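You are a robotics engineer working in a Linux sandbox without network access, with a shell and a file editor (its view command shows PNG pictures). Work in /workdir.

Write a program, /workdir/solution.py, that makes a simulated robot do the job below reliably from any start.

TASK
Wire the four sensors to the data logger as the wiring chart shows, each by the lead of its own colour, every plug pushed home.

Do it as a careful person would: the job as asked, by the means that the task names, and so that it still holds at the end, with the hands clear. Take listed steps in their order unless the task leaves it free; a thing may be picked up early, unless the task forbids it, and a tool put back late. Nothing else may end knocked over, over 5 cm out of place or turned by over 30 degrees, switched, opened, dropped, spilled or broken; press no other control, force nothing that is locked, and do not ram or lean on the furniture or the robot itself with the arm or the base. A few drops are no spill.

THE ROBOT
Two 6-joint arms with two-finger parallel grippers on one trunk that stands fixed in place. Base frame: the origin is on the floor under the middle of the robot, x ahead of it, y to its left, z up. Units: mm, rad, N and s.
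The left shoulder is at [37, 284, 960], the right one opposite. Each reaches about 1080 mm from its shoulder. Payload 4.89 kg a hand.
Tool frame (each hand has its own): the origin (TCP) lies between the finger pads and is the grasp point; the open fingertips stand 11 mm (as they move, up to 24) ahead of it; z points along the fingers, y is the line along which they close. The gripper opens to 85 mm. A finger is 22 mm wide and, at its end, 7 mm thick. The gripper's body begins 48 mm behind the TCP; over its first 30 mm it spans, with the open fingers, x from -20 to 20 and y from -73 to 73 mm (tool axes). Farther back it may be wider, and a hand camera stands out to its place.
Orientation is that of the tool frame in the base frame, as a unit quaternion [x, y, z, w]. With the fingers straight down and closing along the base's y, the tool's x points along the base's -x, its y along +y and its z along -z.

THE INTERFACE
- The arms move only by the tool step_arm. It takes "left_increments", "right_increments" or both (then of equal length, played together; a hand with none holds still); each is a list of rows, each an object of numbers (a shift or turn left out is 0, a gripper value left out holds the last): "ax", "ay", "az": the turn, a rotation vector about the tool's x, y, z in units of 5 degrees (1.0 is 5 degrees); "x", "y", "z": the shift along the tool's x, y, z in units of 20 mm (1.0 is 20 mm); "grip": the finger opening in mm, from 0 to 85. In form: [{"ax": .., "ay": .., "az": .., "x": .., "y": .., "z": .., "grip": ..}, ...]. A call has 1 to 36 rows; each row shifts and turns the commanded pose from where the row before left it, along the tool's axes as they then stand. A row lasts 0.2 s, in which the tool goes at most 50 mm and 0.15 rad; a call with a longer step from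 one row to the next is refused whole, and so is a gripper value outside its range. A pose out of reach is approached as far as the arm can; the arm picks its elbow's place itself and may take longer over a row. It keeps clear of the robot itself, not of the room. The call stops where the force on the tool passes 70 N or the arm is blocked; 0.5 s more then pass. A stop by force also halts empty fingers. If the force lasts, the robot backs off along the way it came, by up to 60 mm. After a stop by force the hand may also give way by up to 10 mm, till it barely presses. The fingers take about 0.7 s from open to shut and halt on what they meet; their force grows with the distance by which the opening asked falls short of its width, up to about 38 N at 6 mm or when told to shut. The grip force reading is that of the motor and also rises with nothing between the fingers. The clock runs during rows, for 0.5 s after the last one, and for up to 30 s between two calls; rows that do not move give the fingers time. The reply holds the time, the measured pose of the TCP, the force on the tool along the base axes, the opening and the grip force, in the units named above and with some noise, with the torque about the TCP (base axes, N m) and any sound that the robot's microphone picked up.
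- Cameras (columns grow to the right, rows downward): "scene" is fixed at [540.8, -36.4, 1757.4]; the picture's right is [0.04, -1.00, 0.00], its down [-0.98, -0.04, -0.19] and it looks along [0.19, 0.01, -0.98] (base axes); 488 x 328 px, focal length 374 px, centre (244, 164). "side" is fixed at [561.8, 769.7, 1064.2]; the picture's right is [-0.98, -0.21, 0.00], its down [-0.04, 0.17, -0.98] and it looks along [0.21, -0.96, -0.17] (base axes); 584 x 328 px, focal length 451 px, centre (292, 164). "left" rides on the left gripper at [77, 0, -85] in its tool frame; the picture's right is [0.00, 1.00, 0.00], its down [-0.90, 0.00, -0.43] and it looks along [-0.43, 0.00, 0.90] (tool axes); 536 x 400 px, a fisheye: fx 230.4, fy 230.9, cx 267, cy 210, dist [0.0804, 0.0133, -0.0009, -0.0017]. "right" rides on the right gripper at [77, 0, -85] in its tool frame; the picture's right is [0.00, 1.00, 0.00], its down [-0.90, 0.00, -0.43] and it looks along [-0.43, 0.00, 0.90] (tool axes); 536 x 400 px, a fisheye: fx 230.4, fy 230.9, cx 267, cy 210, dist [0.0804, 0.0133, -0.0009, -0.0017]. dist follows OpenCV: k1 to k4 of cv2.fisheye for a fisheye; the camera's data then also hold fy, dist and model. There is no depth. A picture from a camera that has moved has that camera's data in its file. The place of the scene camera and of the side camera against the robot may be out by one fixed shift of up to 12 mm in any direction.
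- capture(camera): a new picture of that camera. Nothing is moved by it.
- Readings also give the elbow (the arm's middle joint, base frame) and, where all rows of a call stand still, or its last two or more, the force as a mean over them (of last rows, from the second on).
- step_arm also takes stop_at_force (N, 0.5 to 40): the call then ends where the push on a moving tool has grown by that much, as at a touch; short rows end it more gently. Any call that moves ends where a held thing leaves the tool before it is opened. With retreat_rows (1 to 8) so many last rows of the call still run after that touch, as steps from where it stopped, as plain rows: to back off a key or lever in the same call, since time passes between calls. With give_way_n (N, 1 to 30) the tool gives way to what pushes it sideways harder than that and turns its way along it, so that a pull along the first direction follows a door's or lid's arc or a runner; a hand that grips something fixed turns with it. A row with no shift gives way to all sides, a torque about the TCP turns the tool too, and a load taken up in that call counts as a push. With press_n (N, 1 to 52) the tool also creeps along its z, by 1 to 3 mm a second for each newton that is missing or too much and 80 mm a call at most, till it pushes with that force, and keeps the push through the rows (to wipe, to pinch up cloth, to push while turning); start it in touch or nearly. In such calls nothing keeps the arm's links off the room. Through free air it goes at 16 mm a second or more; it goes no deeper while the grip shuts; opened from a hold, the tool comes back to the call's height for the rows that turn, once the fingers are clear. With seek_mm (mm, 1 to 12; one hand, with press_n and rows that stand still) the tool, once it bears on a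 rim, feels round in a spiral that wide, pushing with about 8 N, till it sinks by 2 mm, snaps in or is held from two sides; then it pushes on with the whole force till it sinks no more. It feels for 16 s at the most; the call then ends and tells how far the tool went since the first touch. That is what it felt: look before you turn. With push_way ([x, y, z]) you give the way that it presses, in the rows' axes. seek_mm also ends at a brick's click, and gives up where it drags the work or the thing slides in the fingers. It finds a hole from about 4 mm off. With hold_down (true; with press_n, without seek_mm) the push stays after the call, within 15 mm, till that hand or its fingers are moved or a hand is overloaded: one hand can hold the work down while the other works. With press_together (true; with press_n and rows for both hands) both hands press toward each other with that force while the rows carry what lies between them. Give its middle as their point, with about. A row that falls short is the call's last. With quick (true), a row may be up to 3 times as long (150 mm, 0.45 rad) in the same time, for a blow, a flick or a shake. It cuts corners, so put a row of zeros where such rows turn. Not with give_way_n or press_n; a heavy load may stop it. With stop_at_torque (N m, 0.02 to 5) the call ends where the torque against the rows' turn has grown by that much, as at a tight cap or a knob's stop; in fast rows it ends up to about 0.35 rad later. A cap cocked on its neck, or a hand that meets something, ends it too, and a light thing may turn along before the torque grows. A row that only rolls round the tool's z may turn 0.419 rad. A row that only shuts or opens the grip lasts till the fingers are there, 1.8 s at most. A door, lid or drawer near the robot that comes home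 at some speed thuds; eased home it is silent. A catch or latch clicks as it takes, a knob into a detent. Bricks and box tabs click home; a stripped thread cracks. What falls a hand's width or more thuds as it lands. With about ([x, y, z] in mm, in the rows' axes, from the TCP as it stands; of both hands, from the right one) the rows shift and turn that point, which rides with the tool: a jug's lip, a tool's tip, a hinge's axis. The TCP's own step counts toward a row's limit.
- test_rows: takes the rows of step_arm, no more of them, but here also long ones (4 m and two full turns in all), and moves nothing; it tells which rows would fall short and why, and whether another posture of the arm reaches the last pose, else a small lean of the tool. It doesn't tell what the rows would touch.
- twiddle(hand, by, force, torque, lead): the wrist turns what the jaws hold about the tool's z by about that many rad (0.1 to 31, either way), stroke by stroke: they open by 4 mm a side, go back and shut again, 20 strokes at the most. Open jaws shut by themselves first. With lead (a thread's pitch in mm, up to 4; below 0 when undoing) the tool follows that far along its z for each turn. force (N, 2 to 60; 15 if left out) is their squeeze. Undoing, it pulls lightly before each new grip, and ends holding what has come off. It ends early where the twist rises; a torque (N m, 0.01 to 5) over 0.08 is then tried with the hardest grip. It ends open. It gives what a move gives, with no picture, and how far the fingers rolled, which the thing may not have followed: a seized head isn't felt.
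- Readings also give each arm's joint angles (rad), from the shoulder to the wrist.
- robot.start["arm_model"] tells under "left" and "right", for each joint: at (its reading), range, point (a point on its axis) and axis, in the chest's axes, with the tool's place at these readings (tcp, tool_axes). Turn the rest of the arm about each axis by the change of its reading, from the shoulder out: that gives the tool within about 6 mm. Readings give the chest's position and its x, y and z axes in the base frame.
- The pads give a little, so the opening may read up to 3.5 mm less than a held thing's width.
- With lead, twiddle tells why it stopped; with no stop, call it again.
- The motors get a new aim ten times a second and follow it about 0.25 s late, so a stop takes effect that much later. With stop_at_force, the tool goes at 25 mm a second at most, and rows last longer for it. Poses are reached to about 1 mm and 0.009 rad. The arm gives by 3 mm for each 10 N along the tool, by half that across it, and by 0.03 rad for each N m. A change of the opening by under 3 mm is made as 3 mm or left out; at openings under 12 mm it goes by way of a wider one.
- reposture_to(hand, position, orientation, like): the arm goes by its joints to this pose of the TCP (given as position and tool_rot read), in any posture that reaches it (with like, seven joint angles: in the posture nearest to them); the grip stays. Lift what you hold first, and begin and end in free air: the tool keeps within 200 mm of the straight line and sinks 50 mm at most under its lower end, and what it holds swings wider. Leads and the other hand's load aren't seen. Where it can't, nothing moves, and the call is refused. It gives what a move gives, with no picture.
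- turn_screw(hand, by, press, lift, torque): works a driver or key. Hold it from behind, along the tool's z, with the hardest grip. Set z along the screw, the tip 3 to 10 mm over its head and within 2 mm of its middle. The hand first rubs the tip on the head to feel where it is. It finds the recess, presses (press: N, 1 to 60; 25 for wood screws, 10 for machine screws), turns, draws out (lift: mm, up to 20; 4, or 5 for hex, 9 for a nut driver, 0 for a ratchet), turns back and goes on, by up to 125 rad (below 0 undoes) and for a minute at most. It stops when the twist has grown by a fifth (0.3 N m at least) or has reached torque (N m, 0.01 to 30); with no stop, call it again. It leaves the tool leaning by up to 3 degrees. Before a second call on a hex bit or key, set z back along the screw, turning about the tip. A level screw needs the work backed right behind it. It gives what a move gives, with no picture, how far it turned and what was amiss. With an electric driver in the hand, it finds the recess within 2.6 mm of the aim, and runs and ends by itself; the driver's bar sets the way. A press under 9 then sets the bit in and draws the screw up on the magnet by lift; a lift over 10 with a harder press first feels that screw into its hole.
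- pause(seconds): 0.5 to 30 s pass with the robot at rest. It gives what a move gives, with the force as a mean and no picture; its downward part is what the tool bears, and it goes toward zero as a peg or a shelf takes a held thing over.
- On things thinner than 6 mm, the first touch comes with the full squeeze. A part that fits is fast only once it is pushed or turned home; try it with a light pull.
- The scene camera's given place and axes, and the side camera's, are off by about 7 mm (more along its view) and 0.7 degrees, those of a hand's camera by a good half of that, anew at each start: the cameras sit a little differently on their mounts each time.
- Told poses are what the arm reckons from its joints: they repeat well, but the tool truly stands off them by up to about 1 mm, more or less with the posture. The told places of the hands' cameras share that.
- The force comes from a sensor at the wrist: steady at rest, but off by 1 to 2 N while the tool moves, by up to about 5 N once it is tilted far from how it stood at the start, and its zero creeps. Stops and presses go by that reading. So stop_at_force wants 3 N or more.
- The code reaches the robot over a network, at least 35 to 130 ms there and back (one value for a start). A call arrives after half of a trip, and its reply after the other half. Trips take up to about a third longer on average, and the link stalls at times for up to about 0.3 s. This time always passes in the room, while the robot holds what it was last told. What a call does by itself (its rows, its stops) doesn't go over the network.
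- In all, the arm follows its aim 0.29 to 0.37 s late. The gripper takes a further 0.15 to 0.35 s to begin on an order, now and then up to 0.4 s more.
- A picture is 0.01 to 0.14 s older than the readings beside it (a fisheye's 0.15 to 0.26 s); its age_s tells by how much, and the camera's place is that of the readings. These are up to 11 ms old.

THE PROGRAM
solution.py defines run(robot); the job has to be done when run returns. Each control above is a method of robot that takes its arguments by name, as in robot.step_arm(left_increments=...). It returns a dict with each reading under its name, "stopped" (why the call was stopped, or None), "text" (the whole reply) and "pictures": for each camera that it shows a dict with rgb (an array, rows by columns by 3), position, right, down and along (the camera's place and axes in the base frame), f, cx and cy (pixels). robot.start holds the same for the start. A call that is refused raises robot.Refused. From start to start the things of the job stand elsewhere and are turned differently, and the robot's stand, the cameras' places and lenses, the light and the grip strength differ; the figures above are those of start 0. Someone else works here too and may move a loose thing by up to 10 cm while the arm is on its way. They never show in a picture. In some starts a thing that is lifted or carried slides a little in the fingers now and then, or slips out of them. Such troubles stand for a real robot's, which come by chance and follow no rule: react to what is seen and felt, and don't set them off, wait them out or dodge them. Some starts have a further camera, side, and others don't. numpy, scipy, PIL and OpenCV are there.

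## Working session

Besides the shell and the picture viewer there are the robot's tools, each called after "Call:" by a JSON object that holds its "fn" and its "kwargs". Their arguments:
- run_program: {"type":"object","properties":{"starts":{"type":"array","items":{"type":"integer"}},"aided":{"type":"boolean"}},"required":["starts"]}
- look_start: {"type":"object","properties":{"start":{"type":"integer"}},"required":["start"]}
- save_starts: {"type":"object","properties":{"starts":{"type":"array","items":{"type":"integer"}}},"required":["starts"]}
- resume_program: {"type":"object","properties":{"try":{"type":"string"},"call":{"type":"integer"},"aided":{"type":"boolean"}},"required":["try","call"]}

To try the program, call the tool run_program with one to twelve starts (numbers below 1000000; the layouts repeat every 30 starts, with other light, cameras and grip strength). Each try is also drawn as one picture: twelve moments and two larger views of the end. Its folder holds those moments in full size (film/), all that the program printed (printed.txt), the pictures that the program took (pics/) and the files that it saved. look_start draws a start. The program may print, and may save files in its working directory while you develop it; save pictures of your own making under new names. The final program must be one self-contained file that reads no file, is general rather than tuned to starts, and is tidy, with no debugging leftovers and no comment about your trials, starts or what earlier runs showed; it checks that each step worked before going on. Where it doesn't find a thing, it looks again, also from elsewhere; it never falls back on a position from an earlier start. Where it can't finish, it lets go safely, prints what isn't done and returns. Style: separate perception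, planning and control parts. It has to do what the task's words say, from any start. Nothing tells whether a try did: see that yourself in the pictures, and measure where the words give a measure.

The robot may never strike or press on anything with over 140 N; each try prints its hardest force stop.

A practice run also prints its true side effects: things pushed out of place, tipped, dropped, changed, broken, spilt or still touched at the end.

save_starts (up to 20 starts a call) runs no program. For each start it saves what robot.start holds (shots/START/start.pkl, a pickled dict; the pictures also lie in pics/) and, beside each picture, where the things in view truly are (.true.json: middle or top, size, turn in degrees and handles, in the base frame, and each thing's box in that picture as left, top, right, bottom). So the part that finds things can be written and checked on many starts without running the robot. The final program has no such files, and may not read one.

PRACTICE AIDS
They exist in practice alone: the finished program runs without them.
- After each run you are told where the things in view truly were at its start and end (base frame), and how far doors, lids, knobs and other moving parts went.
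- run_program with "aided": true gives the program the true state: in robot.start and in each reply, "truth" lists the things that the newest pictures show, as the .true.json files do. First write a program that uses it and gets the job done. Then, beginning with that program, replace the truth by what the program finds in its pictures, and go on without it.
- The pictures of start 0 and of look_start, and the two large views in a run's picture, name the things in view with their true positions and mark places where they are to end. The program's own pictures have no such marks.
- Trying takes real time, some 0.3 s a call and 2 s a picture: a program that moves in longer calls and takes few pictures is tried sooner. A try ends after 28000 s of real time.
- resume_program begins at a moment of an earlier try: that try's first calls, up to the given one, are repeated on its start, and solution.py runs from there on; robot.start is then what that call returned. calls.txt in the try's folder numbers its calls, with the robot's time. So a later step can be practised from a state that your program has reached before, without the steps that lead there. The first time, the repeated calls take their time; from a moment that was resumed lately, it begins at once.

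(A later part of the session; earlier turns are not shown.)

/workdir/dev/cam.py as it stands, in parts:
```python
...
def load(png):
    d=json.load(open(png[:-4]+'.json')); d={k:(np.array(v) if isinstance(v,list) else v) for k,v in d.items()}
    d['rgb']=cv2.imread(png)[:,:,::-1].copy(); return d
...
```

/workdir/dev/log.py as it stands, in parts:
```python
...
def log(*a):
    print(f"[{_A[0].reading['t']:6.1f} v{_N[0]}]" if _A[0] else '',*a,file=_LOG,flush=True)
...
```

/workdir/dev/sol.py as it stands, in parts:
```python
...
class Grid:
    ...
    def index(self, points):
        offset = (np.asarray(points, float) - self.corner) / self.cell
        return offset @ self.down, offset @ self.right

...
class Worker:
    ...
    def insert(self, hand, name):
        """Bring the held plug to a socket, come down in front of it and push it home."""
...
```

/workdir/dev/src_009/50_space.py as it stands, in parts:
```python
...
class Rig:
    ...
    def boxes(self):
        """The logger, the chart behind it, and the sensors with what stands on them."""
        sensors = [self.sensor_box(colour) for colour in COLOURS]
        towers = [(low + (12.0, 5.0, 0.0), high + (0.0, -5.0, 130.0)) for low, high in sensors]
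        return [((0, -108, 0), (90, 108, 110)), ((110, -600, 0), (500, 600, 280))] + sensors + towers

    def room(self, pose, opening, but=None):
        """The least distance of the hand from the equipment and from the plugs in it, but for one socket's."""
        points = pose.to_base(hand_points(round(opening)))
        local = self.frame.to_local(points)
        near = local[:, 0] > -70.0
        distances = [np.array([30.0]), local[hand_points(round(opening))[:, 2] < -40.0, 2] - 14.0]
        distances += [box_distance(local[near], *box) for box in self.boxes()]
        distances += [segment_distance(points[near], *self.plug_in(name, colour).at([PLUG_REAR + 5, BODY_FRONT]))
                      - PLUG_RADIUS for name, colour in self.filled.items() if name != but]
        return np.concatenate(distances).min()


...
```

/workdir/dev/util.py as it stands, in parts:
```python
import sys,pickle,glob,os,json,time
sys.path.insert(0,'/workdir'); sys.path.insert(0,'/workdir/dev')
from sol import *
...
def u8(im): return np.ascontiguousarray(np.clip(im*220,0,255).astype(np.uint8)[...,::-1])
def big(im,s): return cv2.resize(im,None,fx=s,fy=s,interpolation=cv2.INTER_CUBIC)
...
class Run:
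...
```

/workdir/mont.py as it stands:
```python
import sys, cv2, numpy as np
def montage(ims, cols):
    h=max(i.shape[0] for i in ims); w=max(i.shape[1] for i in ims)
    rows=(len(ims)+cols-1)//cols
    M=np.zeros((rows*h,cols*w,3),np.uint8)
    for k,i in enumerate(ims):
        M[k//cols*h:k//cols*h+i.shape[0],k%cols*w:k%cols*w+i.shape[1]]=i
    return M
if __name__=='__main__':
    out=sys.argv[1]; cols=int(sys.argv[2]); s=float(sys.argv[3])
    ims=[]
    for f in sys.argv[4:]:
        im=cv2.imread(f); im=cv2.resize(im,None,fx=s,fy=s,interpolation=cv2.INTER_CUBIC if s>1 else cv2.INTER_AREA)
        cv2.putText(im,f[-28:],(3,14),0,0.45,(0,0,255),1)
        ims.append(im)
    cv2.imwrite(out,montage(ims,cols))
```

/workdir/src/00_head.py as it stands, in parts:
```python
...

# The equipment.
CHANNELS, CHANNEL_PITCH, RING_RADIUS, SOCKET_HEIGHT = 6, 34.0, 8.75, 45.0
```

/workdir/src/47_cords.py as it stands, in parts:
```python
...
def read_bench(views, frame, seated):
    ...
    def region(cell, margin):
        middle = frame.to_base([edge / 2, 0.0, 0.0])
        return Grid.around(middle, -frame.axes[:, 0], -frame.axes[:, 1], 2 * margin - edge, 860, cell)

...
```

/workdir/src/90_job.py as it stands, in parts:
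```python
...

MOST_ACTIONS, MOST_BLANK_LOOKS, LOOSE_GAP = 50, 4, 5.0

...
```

```bash
cd /workdir; for s in 0 1 2 3 4 5; do ls runs/009_start12$s/s*.pk | head -1; done; L=$(for s in 0 1 2 3 4 5; do f=$(ls runs/009_start12$s/s*.pk | head -1); echo -n "009_start12$s:$((10#${f: -6:3})) "; done); python3 dev/pl.py $L 009_start122:73 009_start122:44 009_start124:82 009_start123:78 009_start125:62 009_start120:121
```

```text
runs/009_start120/s022.pk
runs/009_start121/s020.pk
runs/009_start122/s020.pk
runs/009_start123/s020.pk
runs/009_start124/s020.pk
runs/009_start125/s020.pk
009_start120:22 1.3s {'r': 9.9, 'y': 6.0, 'g': 9.9, 'b': 9.9} ('wire', 'y[-81.  20.   7.] h-72', ('left', 20.0, 0.0, 0.0, 27.0, -3.0), 1, 'y[-91. 220. 467.] h-35')
009_start121:20 1.7s {'r': 9.9, 'y': 6.0, 'g': 6.0, 'b': 13.8} ('wire', 'y[-111.   68.    7.] h-113', ('left', 20.0, 0.0, 0.0, 27.0, -3.0), 1, 'y[-46. 240. 467.] h-35')
009_start122:20 0.9s {'r': 13.8, 'y': 6.0, 'g': 7.4, 'b': 13.8} ('wire', 'y[-63. 147.   7.] h-78', ('left', 20.0, 0.0, 0.0, 27.0, -3.0), 1, 'y[-106.  240.  467.] h-35')
009_start123:20 1.4s {'r': 10.6, 'y': 6.7, 'g': 6.0, 'b': 6.0} ('wire', 'b[-182.  178.    7.] h-100', ('left', 25.0, 0.0, 0.0, 27.0, -3.0), 'blue', 'b[-91.   1. 467.] h-35')
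009_start124:20 0.6s {'r': 9.9, 'y': 6.0, 'g': 6.7, 'b': 9.9} ('wire', 'y[-108.  118.    7.] h-70', ('left', 20.0, 0.0, 0.0, 27.0, -3.0), 1, 'y[-46. 260. 467.] h-35')
009_start125:20 0.8s {'r': 10.6, 'y': 9.9, 'g': 6.0, 'b': 10.6} ('wire', 'g[ -88. -156.    7.] h99', ('right', 20.0, 0.0, 0.0, 27.0, -3.0), 3, 'g[ -33. -109.  467.] h10')
009_start122:73 0.5s {'b': 0.0} ('pull', 'b[-103.   12.    2.] h29', ('left', 10.0, 0.0, 0.0, 24.0, 0.0), 'b[-203.   21.    2.] h29', None)
009_start122:44 0.2s {'y': 0.0, 'g': 6.7, 'b': 9.9} ('haul', 'y[-178.  175.    2.] h120', ('left', 10.0, 0.0, 0.0, 24.0, 0.0), 'y[-170.   75.    2.] h120', None)
009_start124:82 2.4s {'y': 6.0, 'b': 6.0} ('wire', 'y[-71. 128.   7.] h-20', ('left', 20.0, 0.0, 0.0, 27.0, -3.0), 1, 'y[-106.  220.  467.] h-35')
009_start123:78 2.3s {'y': 6.0} ('move', 'y[-28. 110.   7.] h-104', ('left', 30.0, -9.0, 156.0, 31.0, -3.0), 'y[-125.   90.    7.] h-90', None)
009_start125:62 0.4s {'y': 9.2, 'b': 0.0} ('pull', 'b[-128.   78.    2.] h56', ('left', 10.0, 0.0, 0.0, 24.0, 0.0), 'b[-186.   92.    2.] h56', None)
009_start120:121 0.1s {'r': 0.0, 'b': 0.0} ('haul', 'b[ -91. -428.    2.] h-152', ('right', 10.0, 0.0, 180.0, 24.0, 0.0), 'b[ -90. -328.    2.] h-152', None)
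```

View /workdir/v/a.png

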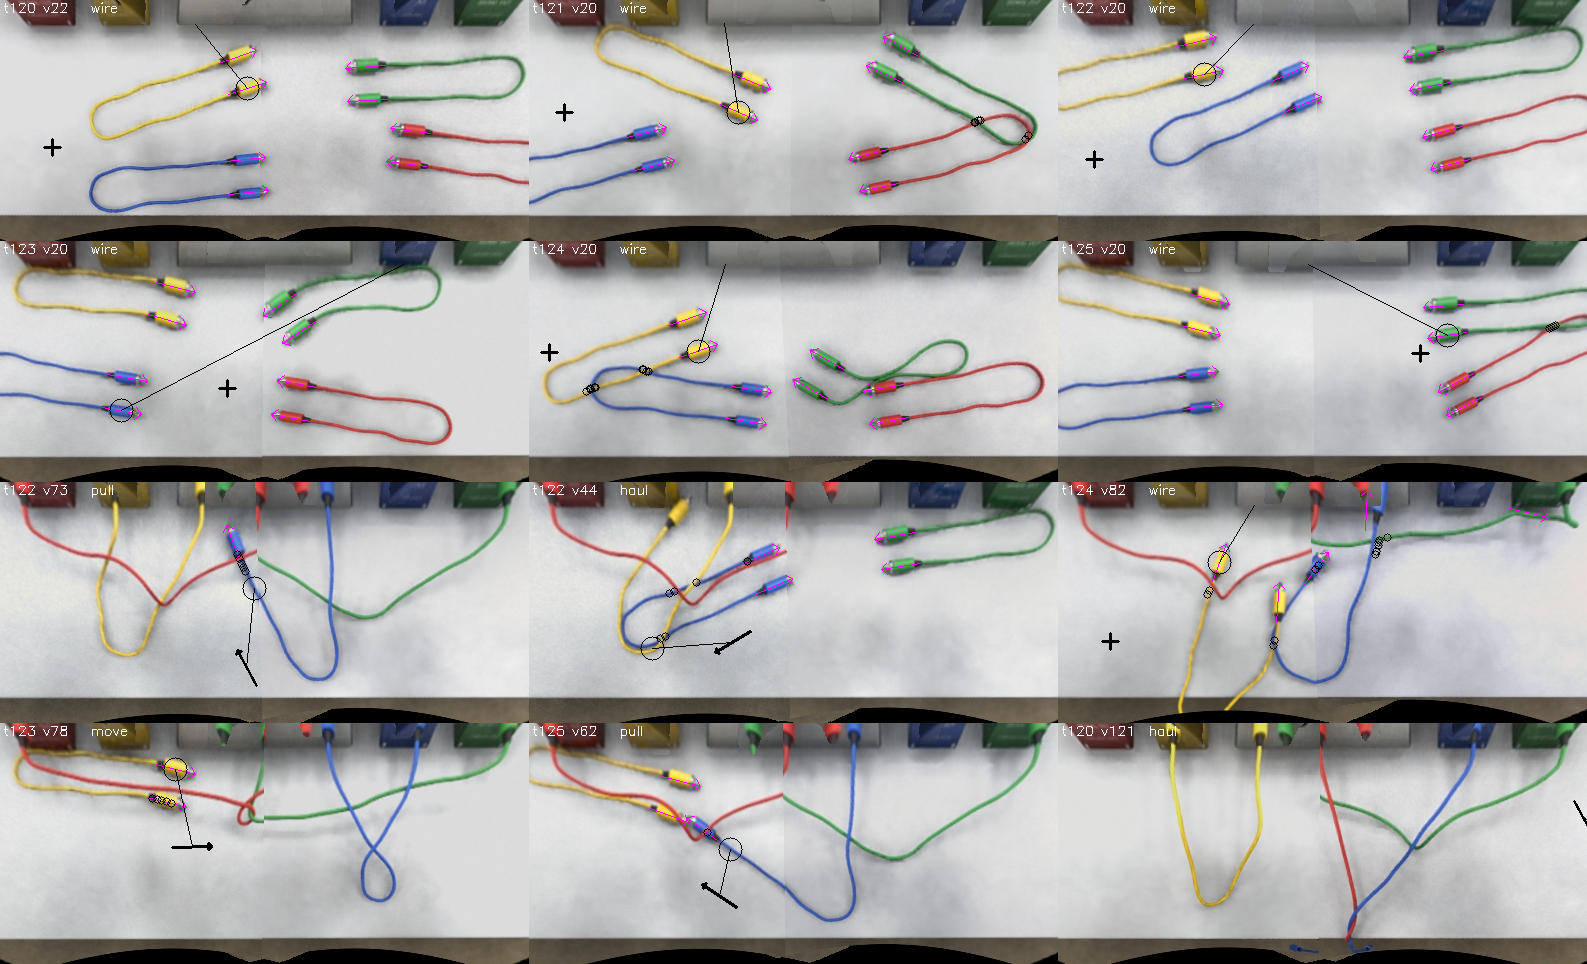

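```bash
cd /workdir; python3 - <<'EOF'
import json,glob,numpy as np
for s in range(30):
    T={}
    for f in glob.glob(f'shots/{s}/pics/*.true.json')+glob.glob(f'shots/{s}/*.true.json'):
        d=json.load(open(f)); d=d if isinstance(d,list) else d.get('things',d)
        for t in d: T[(t['name'],tuple(t.get('centre',t.get('top',[0,0,0]))))]=t
    lg=[t for t in T.values() if t['name']=='data logger' or 'logger' in t['name']][0]; c=np.array(lg['centre'])
    out=[]
    for (n,p),t in T.items():
        if any(k in n for k in('plug','lead','socket','logger','chart','sensor')): continue
        q=np.array(p)-c; r=max(t.get('size',[0,0,0])[:2])/2
        if abs(q[1])-r<470 : out.append(f"{n} d{q[0]+54:.0f} a{q[1]:.0f} r{r:.0f} h{t.get('size',[0,0,0])[2]:.0f}")
    if s<6 or s%5==0: print(s,c,'; '.join(out))
EOF
```

```text
Traceback (most recent call last):
  File "<stdin>", line 7, in <module>
IndexError: list index out of range
```

```bash
cd /workdir; ls shots/0 shots/0/pics; python3 - <<'EOF'
import json,glob,numpy as np,collections
names=collections.Counter()
for s in range(30):
    T={}
    for f in glob.glob(f'shots/{s}/**/*.true.json',recursive=True):
        d=json.load(open(f)); d=d if isinstance(d,list) else d.get('things',d)
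        for t in d: T[(t['name'],tuple(t.get('centre',t.get('top',[0,0,0]))))]=t
    names.update({n for n,p in T})
    if s==0: print([ (n,p,t.get('size')) for (n,p),t in T.items() if 'plug' not in n])
print(names)
EOF
```

```text
shots/0:
pics
start.pkl

shots/0/pics:
000_left.json
000_left.png
000_left.true.json
000_right.json
000_right.png
000_right.true.json
000_scene.json
000_scene.png
000_scene.true.json
000_side.json
000_side.png
000_side.true.json
[('red lead', (681.0, -321.0, 743.0), None), ('yellow lead', (752.0, 112.0, 743.0), None), ('blue lead', (648.0, 111.0, 743.0), None), ('green lead', (783.0, -268.0, 743.0), None)]
Counter({'yellow plug': 30, 'red lead': 30, 'blue plug': 30, 'green plug': 30, 'green lead': 30, 'blue lead': 30, 'yellow lead': 30, 'red plug': 30, 'sieve lid': 18, 'bleed cap': 7, 'cell head': 7, 'black sieve': 6, 'teal sieve': 4, 'sheathed clay specimen': 2})
```

```bash
cd /workdir; python3 - <<'EOF'
import cv2,numpy as np
ims=[cv2.resize(cv2.imread(f'shots/{s}/pics/000_scene.png')[20:230,40:450],None,fx=1.25,fy=1.25) for s in (0,3,7,9,12,16,20,24,28)]
cv2.imwrite('v/a.png',np.vstack([np.hstack(ims[i:i+3]) for i in range(0,9,3)]))
EOF
```

```text
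(no output)
```

View /workdir/v/a.png

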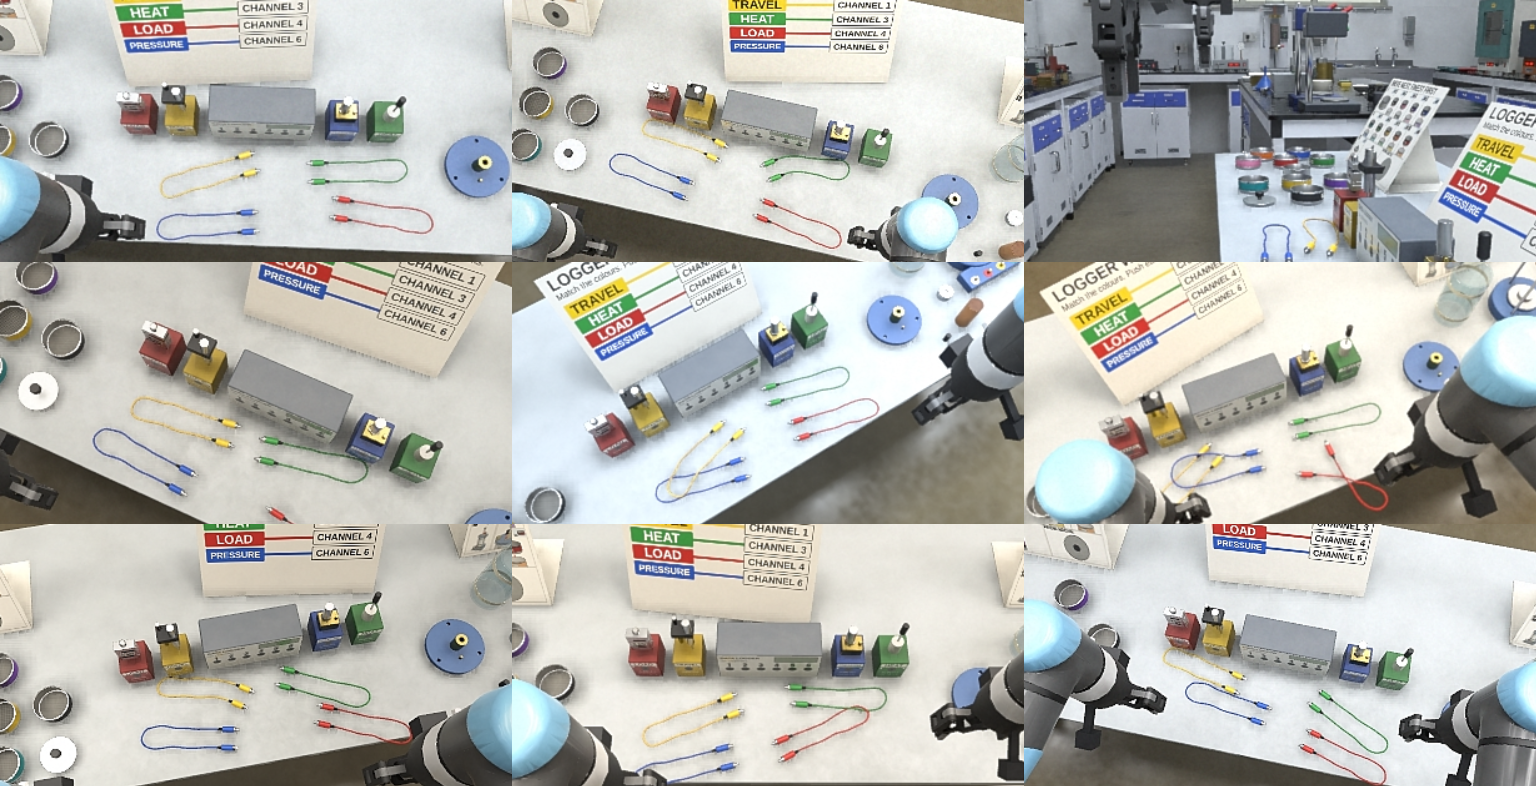

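```bash
cd /workdir; python3 - <<'EOF'
def sub(f,a,b):
    s=open(f).read(); assert a in s,(f,a); open(f,'w').write(s.replace(a,b))
sub('src/00_head.py','''# The equipment.
CHANNELS, CHANNEL_PITCH, RING_RADIUS, SOCKET_HEIGHT = 6, 34.0, 8.75, 45.0''','''# The equipment, and how far to either side of its middle the bench belongs to this job.
CHANNELS, CHANNEL_PITCH, RING_RADIUS, SOCKET_HEIGHT, WORK_ASIDE = 6, 34.0, 8.75, 45.0, 385.0''')
sub('src/47_cords.py','2 * margin - edge, 860, cell)','2 * margin - edge, 2 * (WORK_ASIDE + margin), cell)')
f='src/50_space.py'
sub(f,'''"""The logger, the chart behind it, and the sensors with what stands on them."""''','''"""The logger, the chart behind it, the sensors with what stands on them, and the things to either side."""''')
sub(f,'''((110, -600, 0), (500, 600, 280))] + sensors + towers''','''((110, -600, 0), (500, 600, 280)), *sensors, *towers,
                ((-250, WORK_ASIDE, 0), (110, 900, 90)), ((-250, -900, 0), (110, -WORK_ASIDE, 90))]''')
sub(f,'near = local[:, 0] > -70.0','near = (local[:, 0] > -70.0) | (np.abs(local[:, 1]) > WORK_ASIDE - 30.0)')
sub('src/90_job.py','= 50, 4, 5.0','= 24, 4, 5.0')
EOF
python3 build.py dev/log.py
```

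```text
(no output)
```

Call:
{"fn": "run_program", "kwargs": {"starts": [151,152,154,155,162,166], "aided": true}}

```text
start 151: the program ran to its end; ended at 1025 s after 359 calls; force stops 0; side effects: none; picture: runs/011_start151/film.png
truly, at the start (base frame, mm): red lead middle [696.0, -238.0, 744.0]; red plug middle [646.0, -133.0, 747.0], turned -168.0 degrees; red plug middle [687.0, -120.0, 747.0], turned -167.0 degrees; yellow lead middle [804.0, 141.0, 743.0]; yellow plug middle [739.0, 42.0, 747.0], turned -22.0 degrees; yellow plug middle [778.0, 26.0, 747.0], turned 149.0 degrees; blue lead middle [666.0, 264.0, 743.0]; blue plug middle [674.0, 147.0, 747.0], turned 15.0 degrees; blue plug middle [714.0, 157.0, 747.0], turned -167.0 degrees; green lead middle [750.0, -253.0, 744.0]; green plug middle [788.0, -140.0, 747.0], turned 154.0 degrees; green plug middle [821.0, -161.0, 747.0], turned 150.0 degrees; sieve lid middle [710.0, 445.0, 754.0], turned -90.0 degrees; black sieve middle [825.0, 445.0, 756.0], turned -110.0 degrees; teal sieve middle [705.0, 560.0, 756.0], turned -98.0 degrees; cell head middle [800.0, -500.0, 765.0], turned -90.0 degrees
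truly, at the end (base frame, mm): red lead middle [752.0, 104.0, 778.0]; red plug middle [834.0, -42.0, 785.0], turned 92.0 degrees; red plug middle [835.0, 243.0, 785.0], turned -92.0 degrees; yellow lead middle [723.0, 100.0, 760.0]; yellow plug middle [835.0, 60.0, 785.0], turned 114.0 degrees; yellow plug middle [835.0, 149.0, 785.0], turned 91.0 degrees; blue lead middle [724.0, -154.0, 761.0]; blue plug middle [835.0, -199.0, 785.0], turned 91.0 degrees; blue plug middle [835.0, -110.0, 785.0], turned -94.0 degrees; green lead middle [753.0, -149.0, 761.0]; green plug middle [834.0, -9.0, 785.0], turned 90.0 degrees; green plug middle [835.0, -293.0, 785.0], turned 89.0 degrees; sieve lid middle [710.0, 445.0, 754.0], turned -90.0 degrees; teal sieve middle [705.0, 560.0, 756.0], turned -98.0 degrees; bleed cap middle [690.0, -585.0, 752.0], turned -90.0 degrees; cell head middle [800.0, -500.0, 765.0], turned -90.0 degrees
All four sensors are wired.

start 152: the program ran to its end; ended at 2202 s after 776 calls; force stops 0; side effects: none; picture: runs/011_start152/film.png
truly, at the start (base frame, mm): red lead middle [774.0, -342.0, 743.0]; red plug middle [724.0, -235.0, 747.0], turned 21.0 degrees; red plug middle [765.0, -225.0, 747.0], turned -166.0 degrees; yellow lead middle [833.0, 190.0, 743.0]; yellow plug middle [837.0, 72.0, 747.0], turned 13.0 degrees; yellow plug middle [878.0, 81.0, 747.0], turned -177.0 degrees; blue lead middle [773.0, 64.0, 743.0]; blue plug middle [799.0, -51.0, 747.0], turned 25.0 degrees; blue plug middle [838.0, -34.0, 747.0], turned -158.0 degrees; green lead middle [863.0, -320.0, 743.0]; green plug middle [822.0, -209.0, 747.0], turned -172.0 degrees; green plug middle [864.0, -202.0, 747.0], turned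 -170.0 degrees; sieve lid middle [760.0, 395.0, 754.0], turned -90.0 degrees
truly, at the end (base frame, mm): red lead middle [774.0, -342.0, 743.0]; red plug middle [724.0, -235.0, 747.0], turned 21.0 degrees; red plug middle [765.0, -225.0, 747.0], turned -165.0 degrees; yellow lead middle [772.0, 56.0, 763.0]; yellow plug middle [885.0, 10.0, 785.0], turned 70.0 degrees; yellow plug middle [885.0, 99.0, 785.0], turned 90.0 degrees; blue lead middle [768.0, -19.0, 745.0]; blue plug middle [808.0, -116.0, 747.0], turned 35.0 degrees; blue plug middle [792.0, -138.0, 749.0], turned -70.0 degrees; green lead middle [805.0, -193.0, 761.0]; green plug middle [885.0, -58.0, 785.0], turned -38.0 degrees; green plug middle [885.0, -343.0, 785.0], turned 91.0 degrees; sieve lid middle [760.0, 395.0, 754.0], turned -90.0 degrees; teal sieve middle [755.0, 510.0, 756.0], turned -98.0 degrees; bleed cap middle [740.0, -635.0, 752.0], turned -90.0 degrees; black sieve middle [875.0, 395.0, 756.0], turned -110.0 degrees
Not done: the red lead is not in channel 4; the red lead is not in its sensor; the blue lead is not in channel 6; the blue lead is not in its sensor.

start 154: the program ran to its end; ended at 919 s after 341 calls; force stops 0; side effects: none; picture: runs/011_start154/film.png
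truly, at the start (base frame, mm): red lead middle [745.0, -307.0, 743.0]; red plug middle [705.0, -196.0, 747.0], turned 19.0 degrees; red plug middle [746.0, -189.0, 747.0], turned -172.0 degrees; yellow lead middle [775.0, 159.0, 743.0]; yellow plug middle [793.0, 43.0, 747.0], turned -11.0 degrees; yellow plug middle [833.0, 56.0, 747.0], turned -163.0 degrees; blue lead middle [741.0, 94.0, 744.0]; blue plug middle [704.0, -17.0, 747.0], turned -9.0 degrees; blue plug middle [745.0, -23.0, 747.0], turned -8.0 degrees; green lead middle [767.0, -213.0, 743.0]; green plug middle [744.0, -98.0, 747.0], turned 148.0 degrees; green plug middle [780.0, -119.0, 747.0], turned 148.0 degrees
truly, at the end (base frame, mm): red lead middle [812.0, 51.0, 774.0]; red plug middle [885.0, -92.0, 785.0], turned -46.0 degrees; red plug middle [884.0, 192.0, 785.0], turned -89.0 degrees; yellow lead middle [774.0, 51.0, 759.0]; yellow plug middle [885.0, 10.0, 785.0], turned 91.0 degrees; yellow plug middle [885.0, 98.0, 785.0], turned 92.0 degrees; blue lead middle [782.0, -200.0, 762.0]; blue plug middle [885.0, -160.0, 785.0], turned 61.0 degrees; blue plug middle [885.0, -249.0, 785.0], turned 88.0 degrees; green lead middle [807.0, -207.0, 767.0]; green plug middle [885.0, -58.0, 785.0], turned -90.0 degrees; green plug middle [883.0, -343.0, 785.0], turned -86.0 degrees; sieve lid middle [760.0, 395.0, 754.0], turned -90.0 degrees; teal sieve middle [755.0, 510.0, 756.0], turned -98.0 degrees; bleed cap middle [740.0, -635.0, 752.0], turned -90.0 degrees; black sieve middle [875.0, 395.0, 756.0], turned -110.0 degrees
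All four sensors are wired.

start 155: the program ran to its end; ended at 820 s after 312 calls; force stops 0; side effects: none; picture: runs/011_start155/film.png
truly, at the start (base frame, mm): red lead middle [789.0, -351.0, 743.0]; red plug middle [723.0, -253.0, 747.0], turned -159.0 degrees; red plug middle [753.0, -243.0, 747.0], turned -153.0 degrees; yellow lead middle [866.0, 183.0, 743.0]; yellow plug middle [817.0, 77.0, 747.0], turned -17.0 degrees; yellow plug middle [857.0, 65.0, 747.0], turned 159.0 degrees; blue lead middle [728.0, 192.0, 743.0]; blue plug middle [721.0, 75.0, 747.0], turned 8.0 degrees; blue plug middle [763.0, 79.0, 747.0], turned -175.0 degrees; green lead middle [842.0, -345.0, 744.0]; green plug middle [812.0, -232.0, 746.0], turned -171.0 degrees; green plug middle [849.0, -228.0, 746.0], turned -175.0 degrees; sieve lid middle [760.0, 395.0, 754.0], turned -90.0 degrees
truly, at the end (base frame, mm): red lead middle [814.0, 52.0, 768.0]; red plug middle [885.0, -92.0, 785.0], turned 86.0 degrees; red plug middle [884.0, 192.0, 785.0], turned 91.0 degrees; yellow lead middle [782.0, 85.0, 761.0]; yellow plug middle [885.0, 10.0, 785.0], turned 91.0 degrees; yellow plug middle [885.0, 99.0, 785.0], turned 90.0 degrees; blue lead middle [773.0, -210.0, 762.0]; blue plug middle [884.0, -250.0, 785.0], turned 93.0 degrees; blue plug middle [885.0, -160.0, 785.0], turned 90.0 degrees; green lead middle [804.0, -199.0, 761.0]; green plug middle [885.0, -58.0, 785.0], turned 90.0 degrees; green plug middle [885.0, -343.0, 785.0], turned 90.0 degrees; sieve lid middle [760.0, 395.0, 754.0], turned -90.0 degrees; teal sieve middle [755.0, 510.0, 756.0], turned -98.0 degrees; bleed cap middle [740.0, -635.0, 752.0], turned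 -90.0 degrees; black sieve middle [875.0, 395.0, 756.0], turned -110.0 degrees
All four sensors are wired.

start 162: the program ran to its end; ended at 814 s after 290 calls; force stops 0; side effects: none; picture: runs/011_start162/film.png
truly, at the start (base frame, mm): red lead middle [655.0, -255.0, 743.0]; red plug middle [661.0, -138.0, 747.0], turned -7.0 degrees; red plug middle [702.0, -147.0, 747.0], turned 166.0 degrees; yellow lead middle [735.0, 118.0, 745.0]; yellow plug middle [746.0, -9.0, 747.0], turned -170.0 degrees; yellow plug middle [788.0, 23.0, 747.0], turned 10.0 degrees; blue lead middle [701.0, 146.0, 743.0]; blue plug middle [651.0, 39.0, 747.0], turned -11.0 degrees; blue plug middle [693.0, 29.0, 747.0], turned 167.0 degrees; green lead middle [761.0, -242.0, 743.0]; green plug middle [770.0, -125.0, 747.0], turned 0.0 degrees; green plug middle [810.0, -136.0, 747.0], turned 164.0 degrees; cell head middle [800.0, -500.0, 765.0], turned -90.0 degrees; bleed cap middle [690.0, -585.0, 752.0], turned -90.0 degrees
truly, at the end (base frame, mm): red lead middle [762.0, 101.0, 773.0]; red plug middle [835.0, -42.0, 785.0], turned -69.0 degrees; red plug middle [835.0, 242.0, 785.0], turned 92.0 degrees; yellow lead middle [724.0, 106.0, 759.0]; yellow plug middle [834.0, 60.0, 785.0], turned -129.0 degrees; yellow plug middle [834.0, 149.0, 785.0], turned 90.0 degrees; blue lead middle [724.0, -154.0, 760.0]; blue plug middle [835.0, -199.0, 785.0], turned -91.0 degrees; blue plug middle [835.0, -110.0, 785.0], turned 101.0 degrees; green lead middle [753.0, -148.0, 764.0]; green plug middle [835.0, -8.0, 785.0], turned 176.0 degrees; green plug middle [835.0, -293.0, 785.0], turned 91.0 degrees; sieve lid middle [710.0, 445.0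, 754.0], turned -90.0 degrees; teal sieve middle [705.0, 560.0, 756.0], turned -98.0 degrees; bleed cap middle [690.0, -585.0, 752.0], turned -90.0 degrees; cell head middle [800.0, -500.0, 765.0], turned -90.0 degrees
All four sensors are wired.

start 166: the program ran to its end; ended at 863 s after 322 calls; force stops 0; side effects: none; picture: runs/011_start166/film.png
truly, at the start (base frame, mm): red lead middle [598.0, -199.0, 736.0]; red plug middle [664.0, -103.0, 746.0], turned 155.0 degrees; red plug middle [699.0, -178.0, 747.0], turned 91.0 degrees; yellow lead middle [737.0, 184.0, 743.0]; yellow plug middle [770.0, 71.0, 747.0], turned 29.0 degrees; yellow plug middle [808.0, 90.0, 747.0], turned -171.0 degrees; blue lead middle [763.0, 103.0, 748.0]; blue plug middle [718.0, -4.0, 747.0], turned -9.0 degrees; blue plug middle [759.0, -11.0, 747.0], turned 170.0 degrees; green lead middle [756.0, -250.0, 743.0]; green plug middle [755.0, -134.0, 747.0], turned 171.0 degrees; green plug middle [791.0, -138.0, 747.0], turned 170.0 degrees; bleed cap middle [690.0, -585.0, 752.0], turned -90.0 degrees; cell head middle [800.0, -500.0, 765.0], turned -90.0 degrees
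truly, at the end (base frame, mm): red lead middle [750.0, 100.0, 771.0]; red plug middle [835.0, -42.0, 785.0], turned -91.0 degrees; red plug middle [833.0, 242.0, 785.0], turned 92.0 degrees; yellow lead middle [724.0, 108.0, 759.0]; yellow plug middle [835.0, 60.0, 785.0], turned -106.0 degrees; yellow plug middle [835.0, 149.0, 785.0], turned 95.0 degrees; blue lead middle [736.0, -145.0, 762.0]; blue plug middle [834.0, -110.0, 785.0], turned 90.0 degrees; blue plug middle [835.0, -199.0, 785.0], turned 87.0 degrees; green lead middle [752.0, -152.0, 763.0]; green plug middle [834.0, -8.0, 786.0], turned -94.0 degrees; green plug middle [834.0, -292.0, 785.0], turned 96.0 degrees; sieve lid middle [710.0, 445.0, 754.0], turned -90.0 degrees; teal sieve middle [705.0, 560.0, 756.0], turned -98.0 degrees; bleed cap middle [690.0, -585.0, 752.0], turned -90.0 degrees; cell head middle [800.0, -500.0, 765.0], turned -90.0 degrees
All four sensors are wired.
```

```bash
cd /workdir; cat > dev/brief.py <<'EOF'
import sys,re,glob
full='-a' in sys.argv
for name in [a for a in sys.argv[1:] if a!='-a']:
  for r in sorted(glob.glob(f'/workdir/runs/*{name}')):
    out=[]
    for l in open(r+'/log.txt'):
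        l=re.sub(r' +',' ',l.rstrip()); m=re.match(r'\[ ?([\d.]+) (v\d+)\] ?(.*)',l)
        if not m: continue
        t,v,s=m.groups(); s=s.strip()
        add=lambda x: out.__setitem__(-1,out[-1]+' §'+x) if out else out.append('§'+x)
        if s.startswith('ACTION'):
            s=re.sub(r'\.0\b','',s[7:]).replace("'",'').replace(', ',',').replace('left','L').replace('right','R').replace('[ ','[').replace(' ]',']'); s=re.sub(r'(\d)\.\d?',r'\1',s)
            out.append(f'{v} '+re.sub(r' 467\].*',']',s).replace(',-3)',')').replace(' 7]',']'))
            if not s.startswith('wire'): add('')
            probes=0
        elif s.startswith('TROUBLE'): add('!! '+s[8:70])
        elif s.startswith('step') and "'feel_hole'" in s and 'stop_at' in s and "'press'" not in s:
            probes+=1
            if probes>1: add('probe')
        elif s.startswith('step') and 'stopped' in s: add('{stop %s%s}'%(re.search(r"\['(\w+)'",s).group(1),' HARD' if 'passed its' in s else '' if 'changed by' in s else ' '+s[s.index('hand):')+7:] if 'hand):' in s else s[-60:]))
        elif s.startswith('gap') and (s.endswith(('None','nan')) or abs(float(s.split()[-1]))>3.5): add('<'+s+'>')
        elif s.startswith('hover mis') and float(s.split()[-1])>0.3: add(s)
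        elif s.startswith('ring None'): add(s)
        elif s.startswith('planned'): add(s)
        elif s.startswith('in hand') and float(s.split('mis ')[1].split()[0])>0.22: add('in hand mis '+s.split('mis ')[1].split()[0])
        elif s.startswith('close_in') and float(s.split()[-1])>1.2: add('raised '+s.split()[-1])
        elif s.startswith('scene') and glob.glob(f'{r}/v{int(v[1:]):03d}_*closer*'): add('closer')
        if 'heard' in s and not s.endswith('heard: snap'): add('HEARD '+s[s.index('heard')+6:][:25])
    print('==',r[14:],len(out),'actions',t,'s')
    for o in out:
        if full or '§' in o: print(' ',o.replace('§',''))
EOF
python3 dev/brief.py '011_*'
```

```text
== 011_start151 11 actions 1011.2 s
  v20 wire g[-62 -114] h64 (R,20,0,0,27) 3 aloft g[-46 -118] ring None
  v27 move g[-136 -147 9] h-51 t-9 (R,20,-9,156,31) g[-150 -210] h-90 
  v32 wire g[-148 -209] h-88 (R,20,0,0,27) green ring None
  v46 clear b[-135 181] h-76 (L,20,0,0,27) b[-150 30] h-90 
  v51 wire y[-61 149] h15 (L,20,6,0,27) yellow ring None
  v58 wire r[-182 -119] h147 (R,20,0,-24,31) 4 aloft r[-91 -152] !! the plug has slid in the fingers
  v71 wire b[-149 -238] h-55 (R,20,0,0,27) blue ring None
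  v78 wire r[-94 28] h36 (L,20,0,0,27) 4 aloft r[-106 178] ring None
== 011_start152 25 actions 2175.2 s
  closer
  v28 reseat y[-14 173 44] h0 (L,20,0,0,22) yellow  !! the fingers did not close on the plug closer
  v40 reseat b[-13 -173 44] h0 (R,20,0,0,22) blue  !! the fingers did not close on the plug closer
  v52 reseat y[-14 173 44] h0 (L,20,0,0,22) yellow  !! the fingers did not close on the plug
  v56 wire y[-62 146] h-78 (L,25,0,0,27) 1 aloft y[-91 240] ring None
  v63 wire y[-151 258] h56 (L,20,0,0,27) yellow ring None
  v77 clear b[-61 40] h-67 (L,20,9,0,27) b[-125 -30] h-90  closer
  v90 reseat b[-14 -173 44] h0 (R,20,0,0,22) blue  !! the fingers did not close on the plug
  v94 wire g[-109 -101] h-32 (R,20,0,0,27) green closer
  v109 reseat b[-14 -173 44] h0 (R,20,0,0,22) blue  !! the fingers did not close on the plug closer
  v121 reseat b[-14 -173 44] h0 (R,20,0,0,22) blue  !! the fingers did not close on the plug closer
  v133 reseat b[-14 -173 44] h0 (R,20,0,0,22) blue  !! the fingers did not close on the plug closer
  v145 reseat b[-14 -173 44] h0 (R,20,0,0,22) blue  !! the fingers did not close on the plug closer
  v157 reseat b[-13 -173 44] h0 (R,20,0,0,22) blue  !! the fingers did not close on the plug closer
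  v169 reseat b[-14 -173 44] h0 (R,20,0,0,22) blue  !! the fingers did not close on the plug closer
  v181 reseat b[-14 -173 44] h0 (R,20,0,0,22) blue  !! the fingers did not close on the plug closer
  v193 reseat b[-14 -173 44] h0 (R,20,0,0,22) blue  !! the fingers did not close on the plug closer
  v205 reseat b[-14 -173 44] h0 (R,20,0,0,22) blue  !! the fingers did not close on the plug closer
  v217 reseat b[-14 -173 44] h0 (R,20,0,0,22) blue  !! the fingers did not close on the plug closer
  v229 reseat b[-14 -173 44] h0 (R,20,0,0,22) blue  !! the fingers did not close on the plug closer
  v241 reseat b[-13 -173 44] h0 (R,20,0,0,22) blue  !! the fingers did not close on the plug closer
  v253 reseat b[-14 -173 44] h0 (R,20,0,0,22) blue  !! the fingers did not close on the plug closer
  v265 reseat b[-14 -173 44] h0 (R,20,0,0,22) blue  !! the fingers did not close on the plug closer
  v277 reseat b[-14 -173 44] h0 (R,20,0,0,22) blue  !! the fingers did not close on the plug closer
== 011_start154 10 actions 905.4 s
  v41 wire r[-162 -214] h-65 (L,25,0,0,27) red !! the plug has slid in the fingers closer
  v55 reseat b[-15 -173 44] h0 (R,20,0,0,22) blue  !! the fingers did not close on the plug
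== 011_start155 9 actions 805.8 s
  v20 wire g[-88 -156] h98 (R,20,0,0,27) 3 aloft g[-46 -78] ring None
  v41 clear r[-177 -176] h117 (R,20,0,180,27) r[-175 -270] h90 
  v53 wire y[-82 151] h-105 (L,20,0,0,27) 1 aloft y[-106 220] ring None
  v60 wire y[-165 242] h56 (L,20,0,0,27) yellow ring None
  v74 wire r[-152 -212] h-54 (L,25,0,0,27) red ring None
== 011_start162 8 actions 799.0 s
  v41 wire r[-164 -176] h-60 (L,20,0,0,27) red ring None
  v55 wire g[-153 -144] h-52 (R,20,0,0,27) green ring None
  v69 wire b[-159 -252] h-52 (R,20,0,0,27) blue ring None
== 011_start166 9 actions 849.9 s
  v41 wire g[-128 -89] h42 (L,20,0,0,27) 3 ring None
  v48 wire r[-179 -80] h59 (L,20,0,0,27) 4 aloft r[-106 178] ring None
  v62 wire b[-136 17] h-101 (R,20,0,0,27) 6 aloft b[-106 -220] ring None closer
  v77 reseat b[-15 -173 44] h0 (R,20,0,0,22) blue  !! the fingers did not close on the plug
  v81 wire b[-149 -233] h-83 (R,20,0,0,27) blue ring None
```

```bash
cd /workdir; grep -h -E "in hand|ring" runs/011_start15[145]/log.txt | cut -c1-130 | sed 's/  */ /g' | paste - - | cut -c1-200 | head -30; grep -h -B3 -A1 "has slid" runs/011*/log.txt | cut -c1-170; cat > dev/pic.py <<'EOF'
import sys; sys.path.insert(0,'/workdir/dev')
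from util import *
ims=[]
for a in sys.argv[1:]:
    r,n=a.split(':'); v=Run(r).v(int(n)); im=u8(v.image)[::-1,::-1]
    im=big(im[130:330,180:360].copy(),1.45); cv2.putText(im,a[-7:],(3,14),0,0.5,(255,0,255),1); ims.append(im)
while len(ims)%6: ims.append(ims[0]*0)
cv2.imwrite('/workdir/v/a.png',np.vstack([np.hstack(ims[i:i+6]) for i in range(0,len(ims),6)]))
EOF
python3 dev/pic.py $(for r in 151 155 162; do grep "ring None" runs/011_start$r/log.txt | sed -E "s/.* v([0-9]+)\].*/011_start$r:\1/"; done | head -10) $(for r in 151 154; do grep "has slid" runs/011_start$r/log.txt | sed -E "s/.* v([0-9]+)\].*/011_start$r:\1/"; done)
```

```text
[ 59.6 v16] wiring {'red': 4, 'yellow': 1, 'green': 3, 'blue': 6}	[ 136.2 v22] in hand [-3.5 -0. 23.7] -> [-5.4 0.2 24.4] mis 0.03 truth [-3.8 -0.7 22.7]
[ 137.8 v23] ring None	[ 265.5 v34] in hand [-2.8 0. 23. ] -> [-2.4 0.2 22.9] mis 0.05 truth [-2.3 0. 23.4]
[ 268.9 v35] ring None	[ 377.1 v41] in hand [-3.3 0. 23.5] -> [-5.8 -0.5 24.3] mis 0.06 truth [-3.9 0.6 23. ]
[ 378.8 v42] ring [-0. -0.5 0.1]	[ 502.6 v53] in hand [-2.7 0. 25.4] -> [-4. -0.3 25.9] mis 0.05 truth [-1.5 0.4 24.8]
[ 505.9 v54] ring None	[ 610.6 v60] in hand [-3. -0. 23.3] -> [-7.5 0.2 24.9] mis 0.06 truth [-5.6 -0.5 23.5]
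[ 717.5 v66] in hand [-3.2 0. 23.1] -> [-6. 0.4 24.1] mis 0.06 truth [-4.3 0.1 22.4]	[ 719.2 v67] ring [ 0. 0.6 -0.3]
[ 792.7 v73] in hand [-2.8 0. 23.1] -> [-4.3 0.3 23.7] mis 0.03 truth [-3.4 -0.3 23.3]	[ 796.1 v74] ring None
[ 907.0 v80] in hand [-3.3 0. 23.4] -> [-4.6 -0.4 23.8] mis 0.04 truth [-1.2 -0.5 21.5]	[ 908.5 v81] ring None
[ 973.0 v87] in hand [-3.2 0. 23.5] -> [-4.9 -0.4 24. ] mis 0.05 truth [-2.5 0.1 22.2]	[ 976.4 v88] ring [-0. -1.1 0. ]
[ 58.6 v16] wiring {'red': 4, 'yellow': 1, 'green': 3, 'blue': 6}	[ 136.1 v22] in hand [-2.9 0. 23.1] -> [-6.1 0.7 24.3] mis 0.08 truth [-3.2 0. 22.5]
[ 137.5 v23] ring [ 0. -0.2 -0.4]	[ 204.7 v29] in hand [-2.8 0. 23.6] -> [-4.6 0.7 24.2] mis 0.08 truth [-2.4 1.1 22. ]
[ 207.9 v30] ring [-0. 0. -0.7]	[ 307.8 v36] in hand [-3.5 -0. 23.1] -> [-3.7 0.9 23.2] mis 0.08 truth [-1.3 0.3 23.1]
[ 309.2 v37] ring [-0. 0.4 0.4]	[ 388.8 v43] in hand [-2.4 0. 24.3] -> [-6.3 0.8 26.1] mis 0.06 truth [-3.6 0.5 24.1]
[ 530.5 v61] in hand [-3.5 -0. 24. ] -> [-5. 0.6 24.6] mis 0.05 truth [-1.2 0.8 21.1]	[ 533.6 v62] ring [-0. 0.1 -0.7]
[ 626.4 v68] in hand [-3.5 0. 23.3] -> [-3.2 0.9 23.2] mis 0.07 truth [-1.3 0.4 22.9]	[ 629.5 v69] ring [ 0. -0.1 0.6]
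[ 694.8 v75] in hand [-3.4 -0. 23.4] -> [-3.2 0.9 23.4] mis 0.06 truth [-1.6 0.1 23.4]	[ 696.1 v76] ring [-0. 0.4 0.6]
[ 800.1 v82] in hand [-3.3 0. 23.5] -> [-5. 0.7 24.2] mis 0.06 truth [-3.1 0.2 23.4]	[ 801.5 v83] ring [-0. 0.2 0.4]
[ 869.3 v89] in hand [-2.9 -0. 23. ] -> [-4.6 0.7 23.5] mis 0.08 truth [-3. -0. 24.1]	[ 872.5 v90] ring [-0. 0.3 0.6]
[ 58.3 v16] wiring {'red': 4, 'yellow': 1, 'green': 3, 'blue': 6}	[ 133.6 v22] in hand [-4.3 -0. 23.4] -> [-5.9 0.5 24. ] mis 0.07 truth [-5.4 -0.5 23.1]
[ 135.0 v23] ring None	[ 203.3 v29] in hand [-3.7 -0. 23.4] -> [-4.4 0.5 23.6] mis 0.04 truth [-4.2 -1.3 23.5]
[ 206.4 v30] ring [0. 0.9 0.4]	[ 305.6 v36] in hand [-3.8 0. 23.4] -> [-2.1 0.4 22.8] mis 0.04 truth [-2.8 -0.5 24.7]
[ 308.7 v37] ring [0. 0.8 0.1]	[ 428.9 v48] in hand [-3.6 0. 23.5] -> [-5.8 0.5 24.2] mis 0.03 truth [-4.3 -0.9 23.3]
[ 430.3 v49] ring [ 0. 1. -0.1]	[ 527.1 v55] in hand [-3.3 -0. 23.8] -> [-3.7 0. 23.9] mis 0.05 truth [-3.1 0.3 23.5]
[ 528.5 v56] ring None	[ 590.4 v62] in hand [-3.2 -0. 23.4] -> [-4.3 0.1 23.8] mis 0.05 truth [-3.4 0.5 23.1]
[ 593.5 v63] ring None	[ 690.7 v69] in hand [-3. -0. 23.] -> [-5.7 0.5 24. ] mis 0.06 truth [-4.3 -0.2 22.7]
[ 692.1 v70] ring [ 0. 0.7 -0.1]	[ 771.5 v76] in hand [-2. -0. 24.1] -> [-3.3 0. 24.7] mis 0.04 truth [-1.1 0.3 22.9]
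[ 774.6 v77] ring None	
[ 565.9 v59]   close_in shift [-0.1 -0.4  0. ] raised -0.9
[ 567.7 v59]   picked 12.9 [-3.   0.  23.3] p20
[ 610.6 v60]   in hand [-3.  -0.  23.3] -> [-7.5  0.2 24.9] mis 0.06 truth [-5.6 -0.5 23.5]
[ 631.4 v60]   TROUBLE the plug has slid in the fingers
[ 641.9 v64] scene (8s) calls 234 b[-236.   133.8    7. ] h-152 X[43] r[-141.  -170.4    7. ] h-45 b[-156.7   43.2    7. ] h-119 X[28] r[-95.1  30.8   7. ] h32 filled [3,
--
[ 364.9 v42]   close_in shift [-0.4 -1.3 -0. ] raised -1.3
[ 366.6 v42]   picked 13.6 [-2.4 -0.  24.3] p25
[ 388.8 v43]   in hand [-2.4  0.  24.3] -> [-6.3  0.8 26.1] mis 0.06 truth [-3.6  0.5 24.1]
[ 409.9 v43]   TROUBLE the plug has slid in the fingers
[ 456.4 v55]   gap blue -174.0 0.5
```

View /workdir/v/a.png

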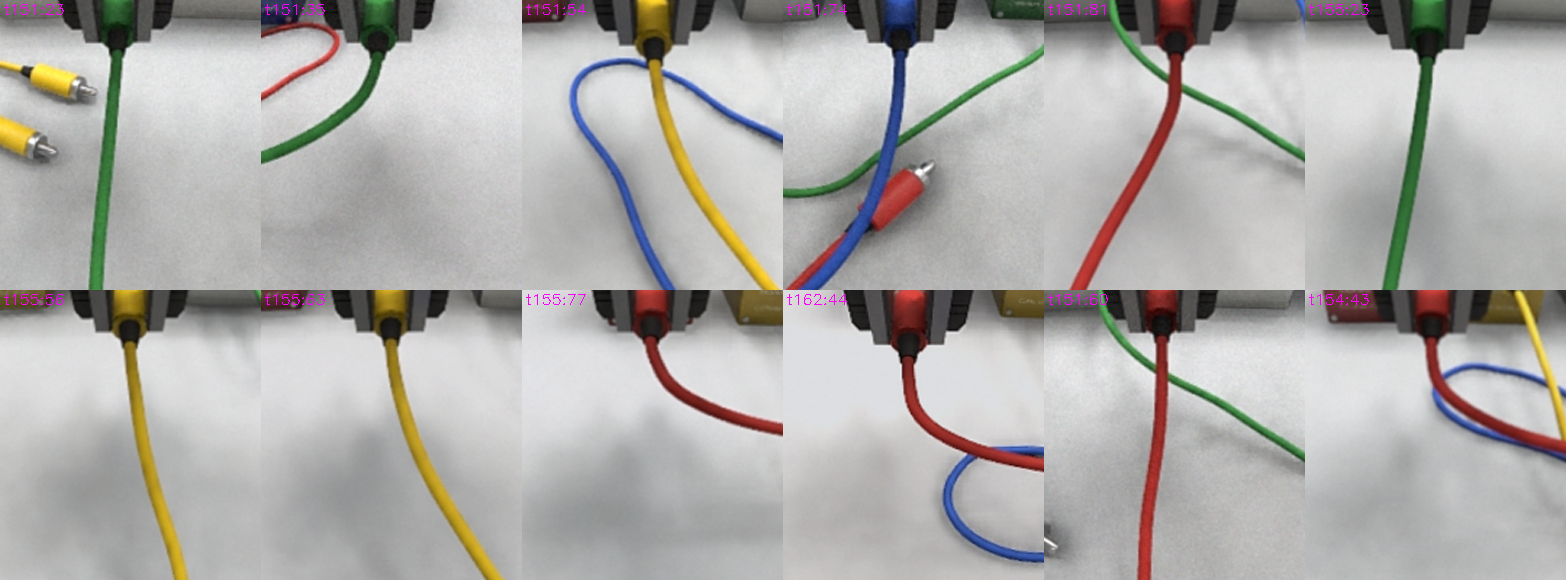

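```bash
cd /workdir; sed -i 's/im\[130:330,180:360\].copy(),1.45/im[60:180,213:323].copy(),2.35/' dev/pic.py; python3 dev/pic.py $(for r in 151 155 162; do grep "ring None" runs/011_start$r/log.txt | sed -E "s/.* v([0-9]+)\].*/011_start$r:\1/"; done | head -10) 011_start154:23 011_start154:30
```

```text
(no output)
```

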